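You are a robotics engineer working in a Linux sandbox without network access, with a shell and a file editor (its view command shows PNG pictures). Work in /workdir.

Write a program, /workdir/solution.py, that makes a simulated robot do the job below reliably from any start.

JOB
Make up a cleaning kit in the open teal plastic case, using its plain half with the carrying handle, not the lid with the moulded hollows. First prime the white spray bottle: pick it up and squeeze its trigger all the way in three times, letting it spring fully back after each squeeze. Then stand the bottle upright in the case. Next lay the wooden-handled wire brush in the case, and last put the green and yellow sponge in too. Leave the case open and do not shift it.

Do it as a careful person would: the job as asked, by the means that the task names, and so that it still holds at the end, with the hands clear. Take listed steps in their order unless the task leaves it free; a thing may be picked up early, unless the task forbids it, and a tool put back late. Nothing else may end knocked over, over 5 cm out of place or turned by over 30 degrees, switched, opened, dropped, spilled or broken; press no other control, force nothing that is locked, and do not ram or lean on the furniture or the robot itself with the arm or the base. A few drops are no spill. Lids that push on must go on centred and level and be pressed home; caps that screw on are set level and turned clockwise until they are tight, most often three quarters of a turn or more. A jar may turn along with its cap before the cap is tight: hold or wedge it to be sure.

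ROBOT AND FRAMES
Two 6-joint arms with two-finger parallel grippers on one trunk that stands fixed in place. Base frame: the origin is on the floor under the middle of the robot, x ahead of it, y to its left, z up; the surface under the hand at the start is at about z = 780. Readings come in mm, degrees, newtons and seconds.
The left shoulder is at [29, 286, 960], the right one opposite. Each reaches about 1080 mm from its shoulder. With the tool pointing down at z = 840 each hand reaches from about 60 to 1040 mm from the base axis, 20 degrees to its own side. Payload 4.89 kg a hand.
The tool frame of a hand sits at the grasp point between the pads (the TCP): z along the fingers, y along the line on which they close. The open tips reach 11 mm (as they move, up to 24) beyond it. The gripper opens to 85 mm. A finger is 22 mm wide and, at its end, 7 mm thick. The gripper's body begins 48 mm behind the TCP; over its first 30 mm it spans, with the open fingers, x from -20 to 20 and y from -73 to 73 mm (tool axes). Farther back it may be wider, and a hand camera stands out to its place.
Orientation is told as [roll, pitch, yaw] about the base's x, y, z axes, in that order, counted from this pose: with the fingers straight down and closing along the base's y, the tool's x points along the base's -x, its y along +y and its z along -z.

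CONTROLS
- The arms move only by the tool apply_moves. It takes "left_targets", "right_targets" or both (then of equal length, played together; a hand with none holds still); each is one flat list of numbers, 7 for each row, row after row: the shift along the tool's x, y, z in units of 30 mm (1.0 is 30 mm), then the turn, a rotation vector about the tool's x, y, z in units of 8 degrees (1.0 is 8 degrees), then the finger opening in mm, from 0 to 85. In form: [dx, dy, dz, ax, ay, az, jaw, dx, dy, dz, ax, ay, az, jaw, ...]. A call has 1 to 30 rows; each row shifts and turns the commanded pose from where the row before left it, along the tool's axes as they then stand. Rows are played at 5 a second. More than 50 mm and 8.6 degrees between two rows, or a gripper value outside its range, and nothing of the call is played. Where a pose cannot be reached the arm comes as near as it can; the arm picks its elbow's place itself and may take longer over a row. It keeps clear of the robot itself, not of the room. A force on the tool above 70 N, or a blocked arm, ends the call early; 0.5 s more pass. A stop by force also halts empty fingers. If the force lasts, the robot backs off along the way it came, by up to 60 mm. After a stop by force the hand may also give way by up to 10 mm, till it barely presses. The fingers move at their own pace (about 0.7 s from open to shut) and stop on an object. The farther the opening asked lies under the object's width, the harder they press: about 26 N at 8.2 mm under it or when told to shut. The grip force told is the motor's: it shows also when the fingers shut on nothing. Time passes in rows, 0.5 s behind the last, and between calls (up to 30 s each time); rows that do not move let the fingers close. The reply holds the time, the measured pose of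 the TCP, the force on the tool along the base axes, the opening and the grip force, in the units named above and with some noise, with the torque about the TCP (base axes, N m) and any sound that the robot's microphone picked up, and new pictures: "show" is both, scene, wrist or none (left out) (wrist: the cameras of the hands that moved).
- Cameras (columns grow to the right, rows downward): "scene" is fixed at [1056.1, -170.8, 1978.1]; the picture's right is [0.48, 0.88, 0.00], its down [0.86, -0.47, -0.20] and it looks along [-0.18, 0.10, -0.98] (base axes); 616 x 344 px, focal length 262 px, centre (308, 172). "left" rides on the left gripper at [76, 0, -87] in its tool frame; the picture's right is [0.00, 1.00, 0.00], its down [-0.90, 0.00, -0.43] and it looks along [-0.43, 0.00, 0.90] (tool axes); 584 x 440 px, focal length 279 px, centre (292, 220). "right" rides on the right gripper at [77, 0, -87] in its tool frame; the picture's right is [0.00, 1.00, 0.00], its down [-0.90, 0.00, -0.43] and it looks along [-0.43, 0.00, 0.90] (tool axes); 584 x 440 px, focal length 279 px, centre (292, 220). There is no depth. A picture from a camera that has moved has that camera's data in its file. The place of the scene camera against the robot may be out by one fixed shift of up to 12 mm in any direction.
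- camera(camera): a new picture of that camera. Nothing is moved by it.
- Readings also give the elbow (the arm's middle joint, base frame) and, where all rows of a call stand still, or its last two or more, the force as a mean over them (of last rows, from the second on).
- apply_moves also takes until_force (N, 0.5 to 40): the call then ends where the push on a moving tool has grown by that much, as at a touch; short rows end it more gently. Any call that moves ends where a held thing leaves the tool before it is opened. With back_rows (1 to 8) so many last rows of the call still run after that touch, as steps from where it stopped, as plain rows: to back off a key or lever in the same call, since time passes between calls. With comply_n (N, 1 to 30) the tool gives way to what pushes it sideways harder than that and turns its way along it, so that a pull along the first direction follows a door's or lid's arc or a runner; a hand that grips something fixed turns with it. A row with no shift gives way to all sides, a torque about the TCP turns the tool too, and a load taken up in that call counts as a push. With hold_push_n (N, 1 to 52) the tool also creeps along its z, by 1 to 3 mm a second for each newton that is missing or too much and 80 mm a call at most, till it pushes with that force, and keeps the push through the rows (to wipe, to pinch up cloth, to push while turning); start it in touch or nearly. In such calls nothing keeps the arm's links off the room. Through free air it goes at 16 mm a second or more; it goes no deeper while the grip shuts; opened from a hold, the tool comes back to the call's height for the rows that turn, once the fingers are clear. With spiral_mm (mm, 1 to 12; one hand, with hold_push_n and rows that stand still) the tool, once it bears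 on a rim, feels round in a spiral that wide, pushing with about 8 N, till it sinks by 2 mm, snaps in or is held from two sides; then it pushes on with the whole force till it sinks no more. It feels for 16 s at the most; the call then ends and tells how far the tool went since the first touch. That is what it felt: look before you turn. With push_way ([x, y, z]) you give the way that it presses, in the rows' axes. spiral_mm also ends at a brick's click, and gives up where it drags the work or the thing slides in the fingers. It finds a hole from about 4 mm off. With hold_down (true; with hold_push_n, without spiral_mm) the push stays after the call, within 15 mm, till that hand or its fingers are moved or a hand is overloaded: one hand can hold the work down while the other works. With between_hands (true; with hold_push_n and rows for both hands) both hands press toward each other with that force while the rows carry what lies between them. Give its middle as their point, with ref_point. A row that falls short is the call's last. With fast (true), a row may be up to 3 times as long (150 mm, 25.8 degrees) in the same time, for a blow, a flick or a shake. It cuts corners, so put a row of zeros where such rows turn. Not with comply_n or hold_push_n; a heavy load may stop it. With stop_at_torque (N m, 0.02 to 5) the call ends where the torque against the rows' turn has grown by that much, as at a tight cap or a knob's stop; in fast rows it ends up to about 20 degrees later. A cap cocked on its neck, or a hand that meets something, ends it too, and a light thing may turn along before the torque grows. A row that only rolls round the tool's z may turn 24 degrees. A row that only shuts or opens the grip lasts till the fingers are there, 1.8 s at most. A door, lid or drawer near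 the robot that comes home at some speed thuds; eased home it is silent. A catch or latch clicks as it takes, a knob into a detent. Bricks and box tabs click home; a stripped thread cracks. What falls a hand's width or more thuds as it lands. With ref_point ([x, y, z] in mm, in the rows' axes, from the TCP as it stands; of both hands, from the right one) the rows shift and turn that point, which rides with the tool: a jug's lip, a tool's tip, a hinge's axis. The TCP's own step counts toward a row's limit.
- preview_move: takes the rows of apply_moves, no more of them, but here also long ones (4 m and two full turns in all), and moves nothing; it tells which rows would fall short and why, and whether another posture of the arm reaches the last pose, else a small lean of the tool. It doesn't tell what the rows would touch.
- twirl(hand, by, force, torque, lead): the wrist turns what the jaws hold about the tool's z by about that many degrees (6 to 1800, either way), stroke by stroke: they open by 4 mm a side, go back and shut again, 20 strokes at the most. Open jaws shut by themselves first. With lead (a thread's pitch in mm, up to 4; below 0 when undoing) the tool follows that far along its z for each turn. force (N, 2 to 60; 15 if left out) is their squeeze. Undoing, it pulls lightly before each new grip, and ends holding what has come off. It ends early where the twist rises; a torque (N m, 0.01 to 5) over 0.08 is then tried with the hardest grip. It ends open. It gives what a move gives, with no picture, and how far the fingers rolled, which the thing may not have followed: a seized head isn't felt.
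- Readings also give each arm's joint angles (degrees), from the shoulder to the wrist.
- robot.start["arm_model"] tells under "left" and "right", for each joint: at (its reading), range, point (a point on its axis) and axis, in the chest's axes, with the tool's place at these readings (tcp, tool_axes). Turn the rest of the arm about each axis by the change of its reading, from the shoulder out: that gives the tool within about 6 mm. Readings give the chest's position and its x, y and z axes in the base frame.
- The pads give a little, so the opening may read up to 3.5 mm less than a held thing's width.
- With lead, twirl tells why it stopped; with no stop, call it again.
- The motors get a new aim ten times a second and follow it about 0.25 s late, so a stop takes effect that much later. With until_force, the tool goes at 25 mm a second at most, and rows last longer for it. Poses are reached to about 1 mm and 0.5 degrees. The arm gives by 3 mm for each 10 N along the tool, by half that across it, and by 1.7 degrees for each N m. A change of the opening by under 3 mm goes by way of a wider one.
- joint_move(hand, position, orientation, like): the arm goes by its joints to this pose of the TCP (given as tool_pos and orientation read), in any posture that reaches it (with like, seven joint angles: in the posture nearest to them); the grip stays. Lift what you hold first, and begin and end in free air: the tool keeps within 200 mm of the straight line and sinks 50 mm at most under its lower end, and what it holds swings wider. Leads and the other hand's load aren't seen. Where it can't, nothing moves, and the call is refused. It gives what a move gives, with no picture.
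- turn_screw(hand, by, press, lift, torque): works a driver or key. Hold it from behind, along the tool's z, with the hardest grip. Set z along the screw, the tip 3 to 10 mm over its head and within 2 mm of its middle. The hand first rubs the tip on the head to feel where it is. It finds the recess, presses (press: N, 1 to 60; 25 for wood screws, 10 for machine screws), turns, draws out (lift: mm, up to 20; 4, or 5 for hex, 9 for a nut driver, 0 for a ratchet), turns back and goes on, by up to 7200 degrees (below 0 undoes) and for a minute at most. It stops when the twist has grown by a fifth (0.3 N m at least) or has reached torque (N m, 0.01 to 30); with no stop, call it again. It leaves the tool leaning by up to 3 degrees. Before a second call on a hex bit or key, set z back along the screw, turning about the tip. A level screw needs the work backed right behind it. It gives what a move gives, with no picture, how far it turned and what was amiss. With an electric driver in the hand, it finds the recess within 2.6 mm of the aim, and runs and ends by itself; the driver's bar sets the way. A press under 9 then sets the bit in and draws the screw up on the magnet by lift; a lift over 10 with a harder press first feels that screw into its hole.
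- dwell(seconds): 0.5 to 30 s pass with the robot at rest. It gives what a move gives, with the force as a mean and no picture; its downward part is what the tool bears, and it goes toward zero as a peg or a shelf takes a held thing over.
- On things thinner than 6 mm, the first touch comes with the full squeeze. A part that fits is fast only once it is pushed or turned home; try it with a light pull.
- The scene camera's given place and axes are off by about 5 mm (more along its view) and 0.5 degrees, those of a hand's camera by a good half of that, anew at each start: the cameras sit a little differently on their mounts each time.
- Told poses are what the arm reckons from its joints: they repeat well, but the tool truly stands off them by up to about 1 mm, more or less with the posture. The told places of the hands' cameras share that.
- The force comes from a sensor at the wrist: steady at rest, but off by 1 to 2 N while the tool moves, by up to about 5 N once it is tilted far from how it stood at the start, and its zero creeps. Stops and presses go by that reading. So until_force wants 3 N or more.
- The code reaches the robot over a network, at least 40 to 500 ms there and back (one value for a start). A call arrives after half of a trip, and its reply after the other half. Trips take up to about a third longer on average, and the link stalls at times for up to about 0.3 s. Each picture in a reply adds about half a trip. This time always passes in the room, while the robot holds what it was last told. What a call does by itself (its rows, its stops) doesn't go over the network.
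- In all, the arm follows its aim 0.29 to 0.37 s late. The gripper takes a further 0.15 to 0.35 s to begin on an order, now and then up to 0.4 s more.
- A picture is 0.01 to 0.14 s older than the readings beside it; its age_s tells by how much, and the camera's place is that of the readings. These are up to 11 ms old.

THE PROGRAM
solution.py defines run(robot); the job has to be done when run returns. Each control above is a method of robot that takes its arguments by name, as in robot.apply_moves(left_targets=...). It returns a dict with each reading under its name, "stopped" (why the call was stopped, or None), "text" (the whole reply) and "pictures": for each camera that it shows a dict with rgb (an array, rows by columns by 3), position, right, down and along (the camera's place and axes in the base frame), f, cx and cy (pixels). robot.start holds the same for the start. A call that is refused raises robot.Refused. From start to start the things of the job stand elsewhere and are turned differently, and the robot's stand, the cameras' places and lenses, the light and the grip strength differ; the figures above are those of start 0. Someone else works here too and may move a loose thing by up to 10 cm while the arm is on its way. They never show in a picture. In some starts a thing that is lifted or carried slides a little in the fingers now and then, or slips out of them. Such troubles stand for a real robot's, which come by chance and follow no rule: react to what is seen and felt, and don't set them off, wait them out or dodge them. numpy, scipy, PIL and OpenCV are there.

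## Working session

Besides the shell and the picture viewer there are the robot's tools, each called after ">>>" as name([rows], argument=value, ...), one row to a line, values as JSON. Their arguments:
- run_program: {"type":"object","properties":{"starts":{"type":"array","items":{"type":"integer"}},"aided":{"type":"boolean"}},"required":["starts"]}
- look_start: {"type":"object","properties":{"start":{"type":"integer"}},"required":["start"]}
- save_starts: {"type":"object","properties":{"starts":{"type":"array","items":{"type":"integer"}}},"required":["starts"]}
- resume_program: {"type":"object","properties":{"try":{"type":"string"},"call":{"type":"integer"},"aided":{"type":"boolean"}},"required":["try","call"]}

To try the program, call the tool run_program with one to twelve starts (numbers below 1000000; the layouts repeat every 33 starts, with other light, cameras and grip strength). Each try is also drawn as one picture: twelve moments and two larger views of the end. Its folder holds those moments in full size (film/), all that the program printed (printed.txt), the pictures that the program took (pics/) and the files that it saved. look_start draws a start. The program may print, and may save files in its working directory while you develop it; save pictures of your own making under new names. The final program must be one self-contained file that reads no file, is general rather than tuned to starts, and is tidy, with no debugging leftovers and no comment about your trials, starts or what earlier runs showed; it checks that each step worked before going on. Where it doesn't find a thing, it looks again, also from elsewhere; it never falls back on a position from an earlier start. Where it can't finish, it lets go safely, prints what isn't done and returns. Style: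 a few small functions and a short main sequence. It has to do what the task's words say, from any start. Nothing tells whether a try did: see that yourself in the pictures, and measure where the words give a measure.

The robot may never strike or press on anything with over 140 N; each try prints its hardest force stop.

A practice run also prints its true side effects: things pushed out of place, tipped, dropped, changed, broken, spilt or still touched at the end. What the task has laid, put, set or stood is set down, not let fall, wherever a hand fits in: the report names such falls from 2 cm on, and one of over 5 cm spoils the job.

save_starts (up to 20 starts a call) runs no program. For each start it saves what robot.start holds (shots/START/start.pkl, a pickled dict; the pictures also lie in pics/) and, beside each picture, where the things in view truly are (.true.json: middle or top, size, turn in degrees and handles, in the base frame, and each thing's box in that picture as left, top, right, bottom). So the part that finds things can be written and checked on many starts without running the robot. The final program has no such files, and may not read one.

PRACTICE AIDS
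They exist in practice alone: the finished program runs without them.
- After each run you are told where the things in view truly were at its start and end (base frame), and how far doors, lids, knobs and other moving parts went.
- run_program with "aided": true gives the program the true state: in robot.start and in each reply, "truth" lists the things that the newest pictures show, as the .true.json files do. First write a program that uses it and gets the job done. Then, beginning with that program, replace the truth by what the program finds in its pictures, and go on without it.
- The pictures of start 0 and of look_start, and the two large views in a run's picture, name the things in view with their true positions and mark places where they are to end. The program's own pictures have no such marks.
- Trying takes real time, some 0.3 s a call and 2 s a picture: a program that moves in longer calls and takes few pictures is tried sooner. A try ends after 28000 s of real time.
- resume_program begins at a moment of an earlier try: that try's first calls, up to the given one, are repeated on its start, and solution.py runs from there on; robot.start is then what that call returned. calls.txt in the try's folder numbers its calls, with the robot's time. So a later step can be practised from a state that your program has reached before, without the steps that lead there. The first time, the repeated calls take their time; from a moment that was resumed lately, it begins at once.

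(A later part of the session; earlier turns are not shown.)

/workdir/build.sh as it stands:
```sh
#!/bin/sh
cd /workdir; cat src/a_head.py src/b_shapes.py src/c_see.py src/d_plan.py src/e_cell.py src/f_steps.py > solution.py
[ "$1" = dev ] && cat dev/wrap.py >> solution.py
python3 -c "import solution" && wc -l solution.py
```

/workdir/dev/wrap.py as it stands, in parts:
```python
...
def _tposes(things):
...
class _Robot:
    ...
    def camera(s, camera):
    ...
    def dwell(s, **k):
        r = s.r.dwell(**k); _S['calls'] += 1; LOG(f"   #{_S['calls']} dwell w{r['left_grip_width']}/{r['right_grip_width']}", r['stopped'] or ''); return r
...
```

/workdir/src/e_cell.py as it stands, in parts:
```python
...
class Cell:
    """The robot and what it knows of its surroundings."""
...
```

View /workdir/view/a.png

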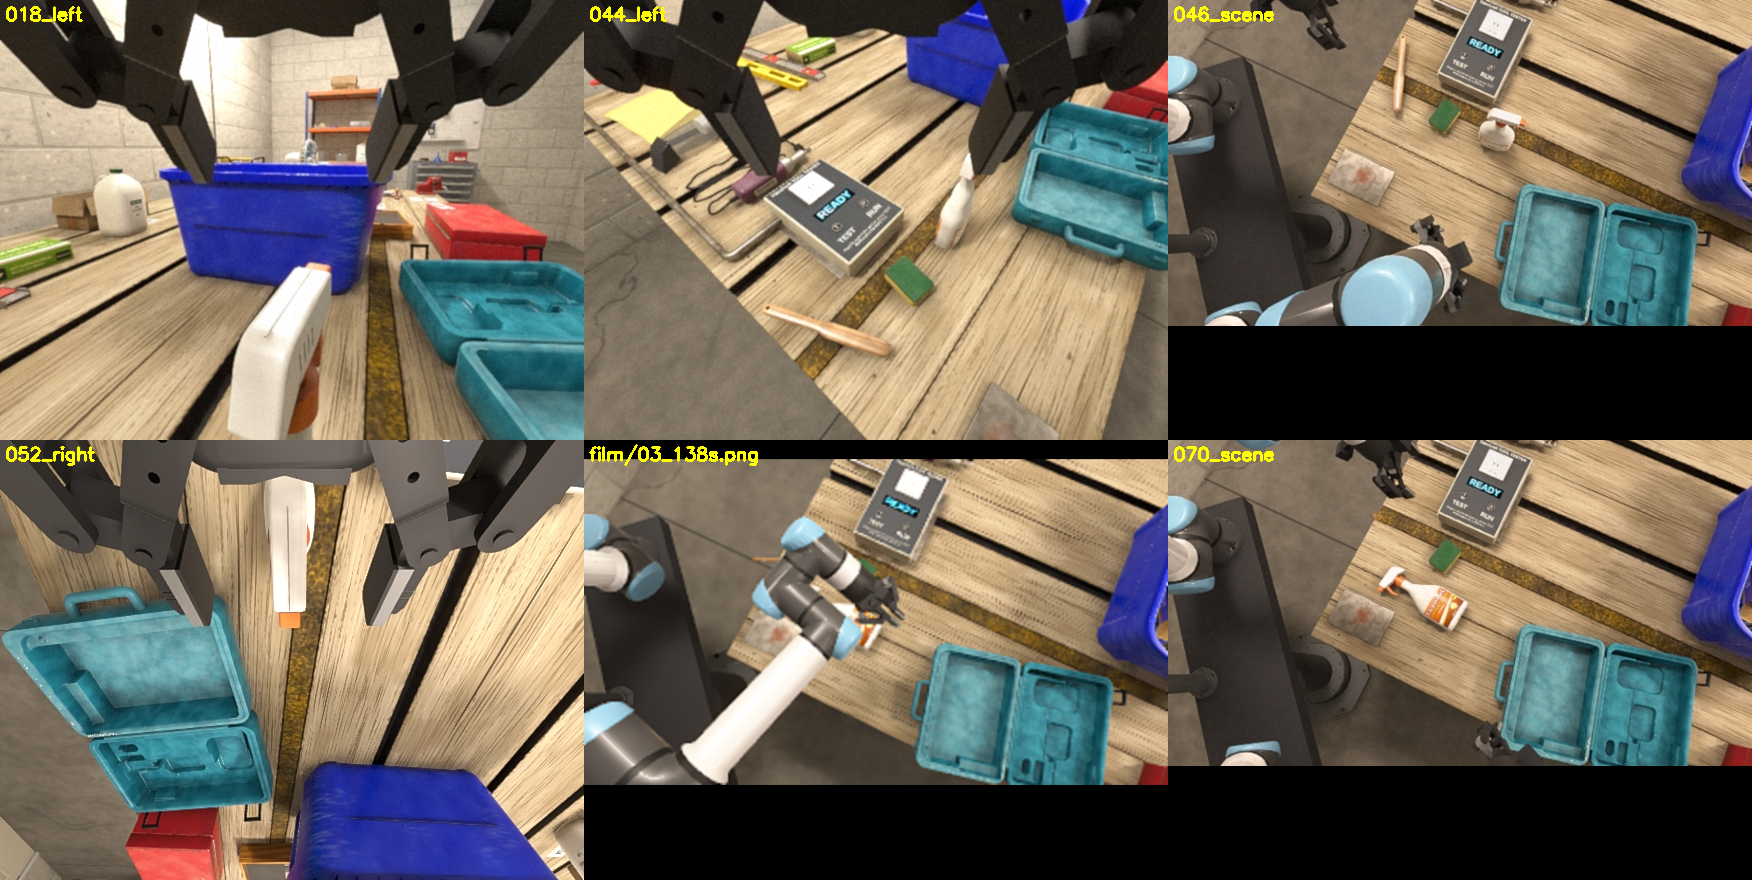

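```bash
cd /workdir; grep -n dwell runs/021_start145/calls.txt runs/021_start152/calls.txt; for s in 145 152; do awk '{printf "%s:%s%s ", $1, $2, substr($4,1,1)}' runs/021_start$s/calls.txt | cut -c1-1500; echo; done
cat > dev/preset.py <<'E'
def preset(r):
    r.start = dict(r.start)
    r.start.update(r.r.dwell(seconds=.5))
    r.start['pictures'] = {c: r.r.camera(camera=c)['pictures'][c] for c in ('left', 'right', 'scene')}
    init = Cell.__init__
    def init2(self, robot):
        init(self, robot)
        self.squeezes = 3
        T = _tposes(r.r.camera(camera='scene')['truth'])
        T.update(_tposes(r.r.camera(camera='right')['truth'])); T.update(_tposes(r.r.camera(camera='left')['truth']))
        self.things.update({n: p[0] for n, p in T.items()})
        self.packed.add('bottle'); self.dropped.add('brush')
    Cell.__init__ = init2
E
./build.sh dev
```

```text
runs/021_start145/calls.txt:61:61 155.1 s dwell
runs/021_start145/calls.txt:84:84 218.5 s dwell
runs/021_start152/calls.txt:77:77 209.1 s dwell
1:3.9a 2:6.2a 3:6.3c 4:6.4c 5:6.6c 6:10.1a 7:10.2c 8:23.7a 9:27.3a 10:27.3c 11:28.6a 12:33.4a 13:34.9a 14:36.4a 15:39.0a 16:45.2a 17:45.2c 18:46.5a 19:52.4a 20:53.9a 21:56.3a 22:57.2a 23:59.7a 24:60.6a 25:62.7a 26:62.7c 27:64.0a 28:69.9a 29:71.2a 30:72.8a 31:73.7a 32:75.2a 33:76.1a 34:78.2a 35:78.3c 36:79.5a 37:85.4a 38:86.7a 39:88.2a 40:89.1a 41:90.7a 42:91.6a 43:93.7a 44:93.7c 45:95.0a 46:101.1a 47:114.7a 48:115.8a 49:121.0a 50:122.5a 51:124.3a 52:124.4c 53:130.8a 54:136.9a 55:137.0c 56:138.2a 57:143.1a 58:144.6a 59:146.1a 60:153.5a 61:155.1d 62:156.6a 63:158.9a 64:163.7a 65:165.3a 66:169.3a 67:169.4c 68:169.5c 69:169.7c 70:173.4a 71:173.5c 72:181.3a 73:184.4a 74:184.5c 75:184.7c 76:184.8c 77:201.1a 78:206.1a 79:206.1c 80:207.4a 81:212.2a 82:214.3a 83:216.9a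 84:218.5d 85:220.9a 86:223.2a 87:228.3a 88:230.1a 89:233.2a 90:233.3c 91:233.4c 92:233.6c 93:237.7a 94:237.8c 95:251.9a 96:256.7a 97:256.7c 98:258.0a 99:262.8a 100:264.5a 101:265.8a 102:268.1a 103:273.7a 104:275.4a 105:279.3a 106:279.4c 107:279.6c 108:279.7c 109:283.8a 110:283.8c 111:298.5a 112:303.0a 113:303.1c 114:304.6a 115:306.9a 116:310.8a 117:312.1a 118:314.3a 119:314.3c 120:314.5c 121:314.6c 122:319.5a 123:319.6c 124:328.2a 125:330.4a 126:330.4c 127:330.6c 128:330.8c 129:349.3a 130:354.2a 131:354.3c 132:355.6a 133:360.4a 134:362.1a 135:363.4a 136:365.7a 137:371.2a 138:372.8a 139:376.7a 140:376.8c 141:376.9c 142:377.1c 143:380.9a 144:381.0c 145:393.8a 146:398.9a 147:399.0c 148:400.5a 149:402.8a 150:406.8a 151:408.

1:4.0a 2:6.5a 3:6.8c 4:7.3c 5:7.9c 6:12.7a 7:13.0c 8:27.2a 9:31.3a 10:31.6c 11:33.2a 12:38.2a 13:40.1a 14:42.0a 15:45.5a 16:46.8a 17:50.4a 18:51.8a 19:53.9a 20:54.2c 21:59.9a 22:61.4a 23:66.3a 24:66.6c 25:68.2a 26:73.2a 27:75.3a 28:77.0a 29:84.2a 30:87.9a 31:93.8a 32:94.1c 33:95.7a 34:101.8a 35:103.4a 36:105.2a 37:106.3a 38:107.9a 39:109.0a 40:111.3a 41:111.6c 42:113.1a 43:119.2a 44:120.7a 45:122.3a 46:123.4a 47:125.1a 48:126.2a 49:128.5a 50:128.9c 51:130.5a 52:136.5a 53:138.2a 54:139.9a 55:140.9a 56:142.6a 57:143.7a 58:146.0a 59:146.3c 60:147.8a 61:153.8a 62:164.1a 63:165.4a 64:170.8a 65:172.5a 66:174.6a 67:174.9c 68:187.3a 69:188.6a 70:190.3a 71:197.0a 72:197.3c 73:198.9a 74:203.9a 75:205.6a 76:207.3a 77:209.1d 78:210.6a 79:213.1a 80:218.1a 81:219.9a 82:223.3a 83:223.6c 84:224.1c 85:224.7c 86:229.1a 87:229.4c 88:246.4a 89:250.3a 90:250.6c 91:251.2c 92:251.7c 93:257.3a 94:257.6c 95:273.7a 96:280.6a 97:282.3a 98:282.6c 99:284.4a 100:286.9a 101:293.6a 102:295.3a 103:298.6a 104:299.2c 105:299.7c 106:300.3c 107:305.3a 108:305.7c 109:322.9a 110:327.4a 111:327.7c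 112:329.2a 113:333.7a 114:335.2a 115:336.9a 116:339.4a 117:344.5a 118:346.0a 119:349.3a 120:349.6c 121:350.1c 122:350.7c 123:354.8a 124:355.1c 125:369.8a 126:375.6a 127:375.9c 128:377.8a 129:380.3a 130:387.2a 131:388.9a 132:390.4a 133:394.2a 134:394.5c 135:395.0c 136:395.6c 137:401.0a 138:401.3c 139:414.7a 140:417.2a 141:417.5c 142:418.0c 143:418.6c 144:423.4a 145:423.7c 146:440.0a 147:444.6a 148:444.9c 149:446.4a 150:450

1154 solution.py
```

```bash
cd /workdir; ls; ls dev; cat dev/preset.py; cat dev/wrap.py; wc -l src/*
```

```text
build.sh
dev
log.txt
pics
runs
shots
solution.py
src
start0
view
calpics.pkl
coll.py
d_plan_old.py
e1.py
e2.py
e3.py
e4.py
holds.py
kin.py
lg.sh
lib0.py
models.py
mont.py
preset.py
preset_fallen.py
pv.py
px.pkl
reach.py
rect.py
scat.py
snaps.py
sol_015.py
sol_021.py
src_010
sub.py
summ.py
sv.py
t_24.py
t_49.py
t_brush.py
t_cal.py
t_cal2.py
t_d2.py
t_dbg.py
t_dims.py
t_dims2.py
t_dims3.py
t_dims4.py
t_dims5.py
t_fall.py
t_far.py
t_fit.py
t_mock.py
t_plan.py
t_px.py
t_px2.py
t_q.py
t_r.py
t_see.py
t_see2.py
t_stand.py
t_way.py
t_wood.py
v1.py
v2.py
v3.py
v4.py
wrap.py
z_brush.py
z_latch.py
z_latch2.py
def preset(r):
    r.start = dict(r.start)
    r.start.update(r.r.dwell(seconds=.5))
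    r.start['pictures'] = {c: r.r.camera(camera=c)['pictures'][c] for c in ('left', 'right', 'scene')}
    init = Cell.__init__
    def init2(self, robot):
        init(self, robot)
        self.squeezes = 3
        T = _tposes(r.r.camera(camera='scene')['truth'])
        T.update(_tposes(r.r.camera(camera='right')['truth'])); T.update(_tposes(r.r.camera(camera='left')['truth']))
        self.things.update({n: p[0] for n, p in T.items()})
        self.packed.add('bottle'); self.dropped.add('brush')
    Cell.__init__ = init2


# ======== dev only
import pickle, time, sys
sys.path.insert(0, '/workdir/dev')
_log = open('log.txt', 'w')
def LOG(*a): print(*a, file=_log, flush=True)
def _unit(az): return np.array([np.cos(np.radians(az)), np.sin(np.radians(az)), 0])
def _tposes(things):
    T={t['name']:t for t in things or []};o={}
    if 'spray bottle' in T:
        t=T['spray bottle'];a=t['yaw']+180;o['bottle']=frame(np.array(t['centre'])-3.5*_unit(a)-[0,0,135],a),t.get('tilt')
    if 'wire brush' in T:
        t=T['wire brush'];o['brush']=frame(np.array(t['centre'])-[0,0,20],t['yaw']),t.get('tilt')
    if 'sponge' in T:
        t=T['sponge'];c=np.array(t['corners']);e=c[0]-c[1]+c[3]-c[2];f=c[1]-c[2]+c[0]-c[3]
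        if np.hypot(*f[:2])>np.hypot(*e[:2]):e=f
        o['sponge']=frame(np.array(t['centre'])-[0,0,16],heading(e)),t.get('tilt')
    if 'tool case' in T:
        t=T['tool case'];o['case']=frame(np.array(t['centre'])+151*_unit(t['yaw']+90)-[0,0,36],t['yaw']),t.get('tilt')
    return o
_S = {'n': 0, 'truth': {}, 'calls': 0}
def _err(name, P):
    if name not in _S['truth']: return ''
    T, tilt = _S['truth'][name];c = frame([0,0,{'bottle':135,'brush':20,'sponge':16}.get(name,0)])
    E = np.linalg.inv(T @ c) @ P @ c; y = heading(E[:3, 0])
    if name == 'sponge': y = wrap(2*y)/2
    return f'ERR {E[:3,3].round(1)} yaw {y:.1f} pitch {-np.degrees(np.arcsin(P[2,0])):.1f} truetilt {tilt}'
class _Robot:
    def __init__(s, r): s.r, s.start, s.Refused = r, r.start, r.Refused
    def camera(s, camera):
        r = s.r.camera(camera=camera); _S['calls'] += 1; _S['truth'] = {**_S['truth'], **_tposes(r.get('truth'))}; _S['raw'] = r.get('truth')
        _S['pic'] = r['pictures'][camera]
        for t in r.get('truth') or []:
            if t['name'] in ('spray bottle','wire brush','sponge','tool case'):
                c = np.array(t['centre'], float); o = _S.setdefault('last', {}).get(t['name'])
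                if o is not None and np.abs(c-o).max() > 12: LOG('  TRUTH', t['name'], o, '->', c, 'yaw', t.get('yaw'), 'tilt', t.get('tilt'))
                _S['last'][t['name']] = c
        return r
    def apply_moves(s, **k):
        if _S.get('sq'): k['show'] = 'wrist'
        r = s.r.apply_moves(**k); _S['calls'] += 1
        if _S.get('sq'):
            LOG('  TRIG', [t.get('now', t.get('tilt')) for t in r.get('truth') or [] if 'spray' in t['name']], 'rF', r['right_contact_force'], 'rg', r['right_grasp_force'], 'mean', r.get('left_mean force'))
        pass; _S['truth'] = {}; h = 'left' if 'left_targets' in k else 'right'
        P = frame(r[h+'_tool_pos'], *r[h+'_orientation'][::-1]) * [-1, 1, -1, 1]
        snd = [l for l in r['text'].split('\n') if 'heard' in l]
        LOG(f"   #{_S['calls']} t{r['time']} {h[0]} n{len(k[h+'_targets'])//7}{'g' if 'until_force' in k else ''} {hand_pose_of(h,P).round(0).astype(int).tolist()} F{r[h+'_contact_force']} w{r['left_grip_width']}/{r['right_grip_width']} g{r[h+'_grasp_force']}", r['stopped'] or '', *snd)
        return r
    def dwell(s, **k):
        r = s.r.dwell(**k); _S['calls'] += 1; LOG(f"   #{_S['calls']} dwell w{r['left_grip_width']}/{r['right_grip_width']}", r['stopped'] or ''); return r
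    def __getattr__(s, n): return getattr(s.r, n)
_look = Cell.look
def _look2(self, camera):
    v = _look(self, camera); _S['n'] += 1
    pickle.dump({'pic': {**_S['pic'], 'position': v.position}, 'truth': _S['raw'], 'cam': camera, 'open': v.open, 'wood': v.wood, 'things': dict(self.things), 'loads': {h: (l[0], self.load_pose(h)) for h, l in self.loads.items()}, 'tools': {h: self.pose(h) for h in SIDE}}, open(f"snap_{_S['n']:03d}_{camera}.pkl", 'wb'))
    LOG(f"   #{_S['calls']} snap {_S['n']} {camera}")
    return v
Cell.look = _look2
_refine = refine
def refine(parts, pose, views, *a, **k):
    r = _refine(parts, pose, views, *a, **k)
    if k.get('steps') != (12, 6, 3):
        name = [n for n in LOOKS if LOOKS[n] is parts]+[f'{n}~{k}' for n in TOPPLED for k,p in enumerate(TOPPLED[n]) if p is parts]; name = name[0] if name else 'bottle'
        D = np.linalg.inv(pose) @ r[0]
        LOG(f'  fit {name} q{r[1]/max(r[2],1):.2f} a{r[2]:.0f} at {r[0][:3,3].round(0)} {heading(r[0][:3,0]):.0f} moved {D[:3,3].round(1)} {heading(D[:3,0]):.1f}', _err(name, r[0]))
    return r
def _trace(f):
    def g(*a, **k):
        t = time.process_time()
        LOG(f.__name__, *[x for x in a if isinstance(x, (str, int, np.integer))])
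        try: r = f(*a, **k)
        except Trouble as e: LOG('TROUBLE in', f.__name__, e); raise
        if f.__name__ == 'plan_berths': LOG(f'  margin {r[1].max(initial=-99):.1f} cpu {time.process_time()-t:.1f}')
        return r
    return g
for _n in 'survey take_hold set_down bring_round fetch squeeze prime stow plan_berths let_go put_aside stand_up'.split():
    if _n in globals(): globals()[_n] = _trace(globals()[_n])
_sq = squeeze
def squeeze(cell):
    _S['sq'] = True
    try: _sq(cell)
    finally: _S['sq'] = False
_run = run
def run(robot):
    import os
    r = _Robot(robot)
    if robot.start.get('time', 0) > 1 or os.path.exists('/workdir/dev/preset.py'):
        exec(open('/workdir/dev/preset.py').read(), globals()); preset(r)
    _run(r)
   64 src/a_head.py
   61 src/b_shapes.py
  169 src/c_see.py
  204 src/d_plan.py
  213 src/e_cell.py
  353 src/f_steps.py
 1064 total
```

```bash
cd /workdir; cat src/a_head.py src/b_shapes.py src/c_see.py
```

```text
"""Prime the spray bottle, then pack bottle, wire brush and sponge into the teal case.

Things are found by fitting coloured shape models to the pictures. The right hand packs the
case; what it cannot take suitably where it stands is first set down at a free spot of the
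bench. The left hand squeezes the trigger while the right hand holds the bottle.

Units are mm and degrees. A thing's pose is a 4 x 4 matrix. A hand's pose is (x, y, z, heading,
tilt): the fingers close along a level line and lean from straight down towards the heading.
"""
from collections import namedtuple
from contextlib import suppress
from itertools import chain, cycle, product

import cv2
import numpy as np
from scipy.ndimage import map_coordinates
from scipy.spatial.distance import cdist
from scipy.spatial.transform import Rotation

BENCH = 780.0
SIDE = {"left": 1, "right": -1}
OTHER = {"left": "right", "right": "left"}
CHANCE = np.random.default_rng(0)       # for sampling among too many plans to try them all


# ---------------------------------------------------------------- geometry

def frame(position=(0, 0, 0), yaw=0.0, pitch=0.0, roll=0.0):
    """Pose matrix, or a stack of them."""
    position = np.asarray(position, float)
    angles = np.stack(np.broadcast_arrays(roll, pitch, yaw, position[..., 0])[:3], -1)
    pose = np.zeros(angles.shape[:-1] + (4, 4))
    turns = Rotation.from_euler("xyz", angles.reshape(-1, 3), degrees=True).as_matrix()
    pose[..., :3, :3] = turns.reshape(angles.shape + (3,))
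    pose[..., :3, 3], pose[..., 3, 3] = position, 1
    return pose


def apply(pose, points):
    return np.asarray(points) @ np.swapaxes(pose[..., :3, :3], -1, -2) + pose[..., None, :3, 3]


def heading(vector):
    return np.degrees(np.arctan2(vector[..., 1], vector[..., 0]))


def levelled(pose, height):
    return frame((*pose[:2, 3], height), heading(pose[:3, 0]))


def wrap(angle):
    return (angle + 180) % 360 - 180


def eased(steps):
    """Shares of a way from 0 to 1 that start and end gently."""
    share = np.linspace(0, 1, steps + 1)
    return share ** 2 * (3 - 2 * share)


def grid(*axes):
    return np.stack(np.meshgrid(*axes, indexing="ij"), -1).reshape(-1, len(axes)).astype(float)


# ---------------------------------------------------------------- shapes of the things

def block(x0, x1, y0, y1, z0, z1, radius=0):
    """Corners of an upright box with rounded vertical edges."""
    angle = np.radians(np.arange(4)[:, None] * 90 + [0, 30, 60, 90])
    x = np.c_[[x1 - radius, x0 + radius, x0 + radius, x1 - radius]] + radius * np.cos(angle)
    y = np.c_[[y1 - radius, y1 - radius, y0 + radius, y0 + radius]] + radius * np.sin(angle)
    return np.unique([(u, v, z) for u, v in zip(x.flat, y.flat) for z in (z0, z1)], axis=0)


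def rings(*levels):
    """Points of a body made of level ellipses (height, half length, half width)."""
    angle = np.radians(np.arange(0, 360, 22.5))
    return np.array([(a * np.cos(t), b * np.sin(t), z) for z, a, b in levels for t in angle])


def slab(half_width, *outline):
    return np.array([(x, y, z) for x, z in outline for y in (-half_width, half_width)], float)


def posed(parts, pose):
    return [(colour, apply(pose, corners)) for colour, corners in parts]


# What each thing looks like: convex parts (colour, corners); the first part is the easiest to spot.
# The bottle's x is its nozzle, the brush's x its head; the case's origin is under its hinge.
LOOKS = {
    "bottle": [("orange", rings((209, 16.5, 16.5), (227, 16.5, 16.5))),
               ("orange", rings((227, 10.5, 10.5), (238, 10.5, 10.5))),
               ("orange", slab(5, (33, 245), (41, 246), (48, 221), (41, 221))),
               ("orange", slab(5, (48, 221), (41, 221), (40, 201), (45, 201))),
               ("orange", block(47, 58, -7.5, 7.5, 253, 265)),
               ("white", rings((180, 13.5, 13.5), (208, 13.5, 13.5))),
               ("white", slab(12, (-39, 230), (-31, 259), (-22, 266), (46, 269), (46, 251), (-34, 227))),
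               ("white", rings((150, 30, 20), (180, 14, 14))),
               ("white", rings((96, 53, 29), (110, 52, 28), (150, 30, 20))),
               ("label", rings((0, 50, 27), (96, 53, 29)))],
    "brush": [("beech", block(-5, 132, -14, 14, 25, 35, 12)),
              ("beech", block(-135, 5, -10, 10, 28, 37, 9)),
              ("bristles", block(8, 126, -10, 10, 2, 20))],
    "sponge": [("green", block(-45, 45, -30, 30, 26, 31, 8)),
               ("yellow", block(-45, 45, -30, 30, 0, 26, 8))],
    "case": [("teal", block(-179, 179, -253, 0, 16, 69, 27)),
             ("teal", block(-176, 176, 0, 258, 25, 90, 27)),
             ("teal", block(-55, 55, -288, -272, 45, 53, 3)),
             ("pale teal", block(-100, 100, -165, -65, 40, 40)),
             ("deep teal", block(-100, 100, 65, 165, 50, 50))],
    "tester": [("slate", block(-145, 145, -94, 94, 70, 72))],
}
NECK_AND_TRIGGER = LOOKS["bottle"][:6]

# The other ways a thing may lie after a fall. A fallen bottle's x runs from its foot to its head.
ON_ITS_SIDE = frame((0, 0, 29), [90, -90], 0, [90, -90])
TOPPLED = {
    "bottle": [posed(LOOKS["bottle"], pose) for pose in ON_ITS_SIDE],
    "brush": [posed(LOOKS["brush"], frame((0, 19 * side, 14), roll=90 * side)) for side in (1, -1)]
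    + [posed([LOOKS["brush"][k] for k in (1, 0, 2)], frame((0, 0, 37), roll=180))],
    "sponge": [posed(LOOKS["sponge"][::-1], frame((0, 0, 31), roll=180))],
}


# ---------------------------------------------------------------- seeing

# Ranges of log(red / green), log(green / blue) and brightness, all relative to the bench's wood.
COLOURS = {
    "wood": ((-.06, .05), (-.09, .14), (.45, 2)),
    "teal": ((-9, -.25), (-.55, -.12), (.15, 2)),
    "pale teal": ((-.72, -.2), (-.55, -.12), (.15, 2)),
    "deep teal": ((-9, -.72), (-.55, -.12), (.15, 2)),
    "green": ((-1, -.25), (0, .5), (.2, 1.1)),
    "yellow": ((-.2, .2), (.25, 2), (.3, 2)),
    "orange": ((.25, 1), (.05, 2), (.3, 2)),
    "beech": ((-.1, .25), (-.22, .3), (.5, 2)),
    "white": ((-.2, .04), (-.35, -.09), (.65, 2)),
    "slate": ((-.25, -.08), (-.36, -.16), (.3, .8)),
    "dark": ((-.2, .2), (-.15, .4), (0, .55)),
}
WEIGHT = {"orange": 3}                  # nothing else here is orange, while much is pale


class View:
    """A picture as evidence: for each colour 1 where it shows, below 0 where not, 0 where hidden."""

    def __init__(self, picture, wood=(.13, .3, 175), leeway=.14):
        self.position = np.array(picture["position"], float)
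        self.axes = np.array([picture["right"], picture["down"], picture["along"]])
        self.focal, self.centre = picture["f"], np.array([picture["cx"], picture["cy"]]) - .5
        rgb = cv2.GaussianBlur(picture["rgb"].astype(np.float32), (0, 0), .8) + 3
        tone = np.dstack([np.log(rgb[..., :2] / rgb[..., 1:]), rgb.max(2)])
        self.open = np.ones(rgb.shape[:2], np.uint8)
        bench = self.read(tone, grid(range(450, 1200, 8), range(-450, 400, 8), [BENCH]))
        bench = bench[(np.abs(bench - [*wood[:2], 171]) < (leeway, leeway, 81)).all(1)]
        self.wood = np.median(bench, 0) if len(bench) > 500 else wood
        tone = (tone - [*self.wood[:2], 0]) / [1, 1, self.wood[2]]
        shows = {name: cv2.inRange(tone, *zip(*ranges)) > 0 for name, ranges in COLOURS.items()}
        # Beech is a little pinker than the bench. Glare and overexposure take some of that away.
        pink = (tone - [0, 0, 1]) @ [1, -.22, .1] + .06 * np.clip((rgb.max(2) - 240) / 15, 0, 1)
        shows["wood"] &= pink < .04
        shows["label"] = shows["white"] | shows["orange"] | shows["yellow"]
        shows["bristles"] = shows["dark"] | shows["slate"] | shows["white"]
        against = np.where(shows["wood"], -1, -.4)
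        self.evidence = {name: np.where(mask, 1, against).astype(np.float32) for name, mask in shows.items()}
        self.evidence["beech"] = np.where(shows["beech"], np.clip(50 * (pink - .018), -1, 1), -.6)

    def project(self, points):
        """Pixels and depths of points."""
        local = (points - self.position) @ self.axes.T
        return self.centre + self.focal * local[..., :2] / np.maximum(local[..., 2:], 1), local[..., 2]

    def hide(self, balls):
        """Ignore what lies behind these balls (x, y, z, radius)."""
        for pixel, depth, radius in zip(*self.project(balls[:, :3]), balls[:, 3]):
            if depth > 1.5 * radius:
                cv2.circle(self.open, np.int32(pixel).tolist(), int(self.focal * radius / depth), 0, -1)

    def discount_floor(self):
        """The grey floor passes for white, so white is to count over the bench only."""
        wood = cv2.morphologyEx(np.uint8(self.evidence["wood"] > 0), cv2.MORPH_OPEN, np.ones((9, 9)))
        if wood.any():
            off_bench = cv2.fillConvexPoly(np.ones_like(wood), cv2.convexHull(cv2.findNonZero(wood)), 0) > 0
            self.evidence["white"][off_bench] = self.evidence["label"][off_bench] = 0
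        return self

    def read(self, image, points):
        """An image's values at these points of the room; 0 where they are out of sight."""
        pixel, depth = self.project(points)
        last = np.array(self.open.shape[::-1]) - 1
        column, row = np.moveaxis(np.clip(pixel + .5, 0, last).astype(int), -1, 0)
        seen = (depth > 20) & ((pixel >= 0) & (pixel <= last)).all(-1) & (self.open[row, column] > 0)
        values = image[row, column]
        values[~seen] = 0
        return values

    def sample(self, colour, points):
        return self.read(self.evidence[colour], points)

    def match(self, parts, pose):
        """Draw the parts at this pose; give the summed evidence under them and their visible area."""
        drawn = []
        for colour, corners in parts:
            pixel, depth = self.project(apply(pose, corners))
            if depth.min() > 15:
                drawn.append((np.ptp(corners[:, 2]) == 0, -depth.mean(), colour, pixel))
        if not drawn:
            return 0.0, 0.0
        pixels = np.vstack([part[3] for part in drawn])
        low, high = np.clip([pixels.min(0), pixels.max(0) + 2], 0, self.open.shape[::-1]).astype(int)
        if (high <= low).any():
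            return 0.0, 0.0
        window = np.s_[low[1]:high[1], low[0]:high[0]]
        colours = list({part[2] for part in drawn})
        canvas = np.zeros_like(self.open[window])
        for _, _, colour, pixel in sorted(drawn, key=lambda part: part[:2]):
            outline = cv2.convexHull(np.int32(16 * (pixel - low) + .5))
            cv2.fillConvexPoly(canvas, outline, colours.index(colour) + 1, shift=4)
        canvas *= self.open[window]
        under = {colour: self.evidence[colour][window][canvas == k + 1] for k, colour in enumerate(colours)}
        return sum(WEIGHT.get(colour, 1) * np.array([seen.sum(), seen.size]) for colour, seen in under.items())


# Which of x, y, z, roll, pitch and yaw, in a thing's own axes, a fit may change.
ON_BENCH, BETWEEN_PADS, LEANING = [0, 1, 5], [0, 2, 4], [0, 1, 2, 4, 5]
Fit = namedtuple("Fit", "pose evidence area parts")


def refine(parts, pose, views, freedom=ON_BENCH, steps=(8, 4, 2, 1)):
    """Nudge a pose while the pictures agree better."""
    def rate(trial):
        return np.sum([view.match(parts, trial) for view in views], 0)

    corners = np.vstack([part[1] for part in parts])
    middle = (corners.min(0) + corners.max(0)) / 2
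    degrees_per_mm = 2 * np.degrees(1 / np.ptp(corners, axis=0).max())
    ways = [np.array(mix) @ np.eye(6)[freedom] for mix in product((0, 1, -1), repeat=len(freedom))
            if 0 < np.count_nonzero(mix) <= 2]
    best = rate(pose)
    for step in steps:
        nudges = [frame(middle + step * way[:3], *(step * degrees_per_mm * way[:2:-1])) @ frame(-middle)
                  for way in ways]
        for _ in range(20):
            before = best[0]
            for nudge in nudges:
                rating = rate(pose @ nudge)
                if rating[0] > best[0]:
                    pose, best = pose @ nudge, rating
            if best[0] == before:
                break
    return Fit(pose, *best, parts)


def best_fit(fits):
    return max(fits, key=lambda fit: fit.evidence, default=Fit(None, 0, 0, None))


def convincing(fit, area=500, share=.25):
    return fit.area >= area and fit.evidence >= share * fit.area


def search(parts, views, spots):
    """The best fit of a thing at any of these spots, turned any way."""
    probes = [(colour, .3 * corners.mean(0) + .7 * corners[::1 + len(corners) // 7]) for colour, corners in parts]
    middle = probes[0][1].mean(0)
    shown = np.max([view.sample(parts[0][0], spots + [0, 0, middle[2]]) for view in views], 0) > 0
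    poses = frame(spots[shown][:, None], np.arange(0, 360, 10)).reshape(-1, 4, 4) @ frame(-middle * [1, 1, 0])
    votes = sum(view.sample(colour, apply(poses, points)).sum(-1) for view in views for colour, points in probes)
    fits = []
    for _ in range(3 if len(poses) else 0):
        seed = poses[votes.argmax()]
        fits += [refine(parts, seed @ frame(yaw=turn), views, steps=(12, 6, 3)) for turn in (0, 180)]
        votes[np.linalg.norm(poses[:, :3] - seed[:3], axis=1) @ [60, 0, 0, 1] < 50] = -np.inf
    return best_fit(fits)


def camera_error(picture, pose):
    """How far a hand camera sits from its told place (tool axes), read off the open fingertips."""
    edges = np.array([((-6.4, 42, 10.45), (6.4, 42, 10.45), (0, -.7, 0)),       # from, to, way to the bright side
                      ((9.4, 43, 10.45), (9.4, 47, 10.45), (0, 0, 1)),
                      ((-9.4, 42, 7.45), (-9.4, 42, -20), (0, -.7, 0)),
                      ((9.4, 50, 8.45), (9.4, 50, 2.45), (0, .7, .3))])
    edges = np.vstack([edges, edges * [1, -1, 1]])
    errors = grid(*[np.arange(-8, 8.1, .5)] * 3)
    light = np.log(cv2.GaussianBlur(picture["rgb"].max(2).astype(np.float32), (0, 0), .8) + 20)
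    view, sides = View(picture), []
    for side in (1, -1):
        points = (np.linspace(edges[:, 0], edges[:, 1], 8) + side * edges[:, 2]).reshape(-1, 3)
        pixels = view.project(apply(pose, errors[:, None] + points))[0]
        sides.append(map_coordinates(light, np.moveaxis(pixels, -1, 0)[::-1], order=1))
    return errors[np.clip(sides[0] - sides[1], -.2, .9).mean(1).argmax()]
```

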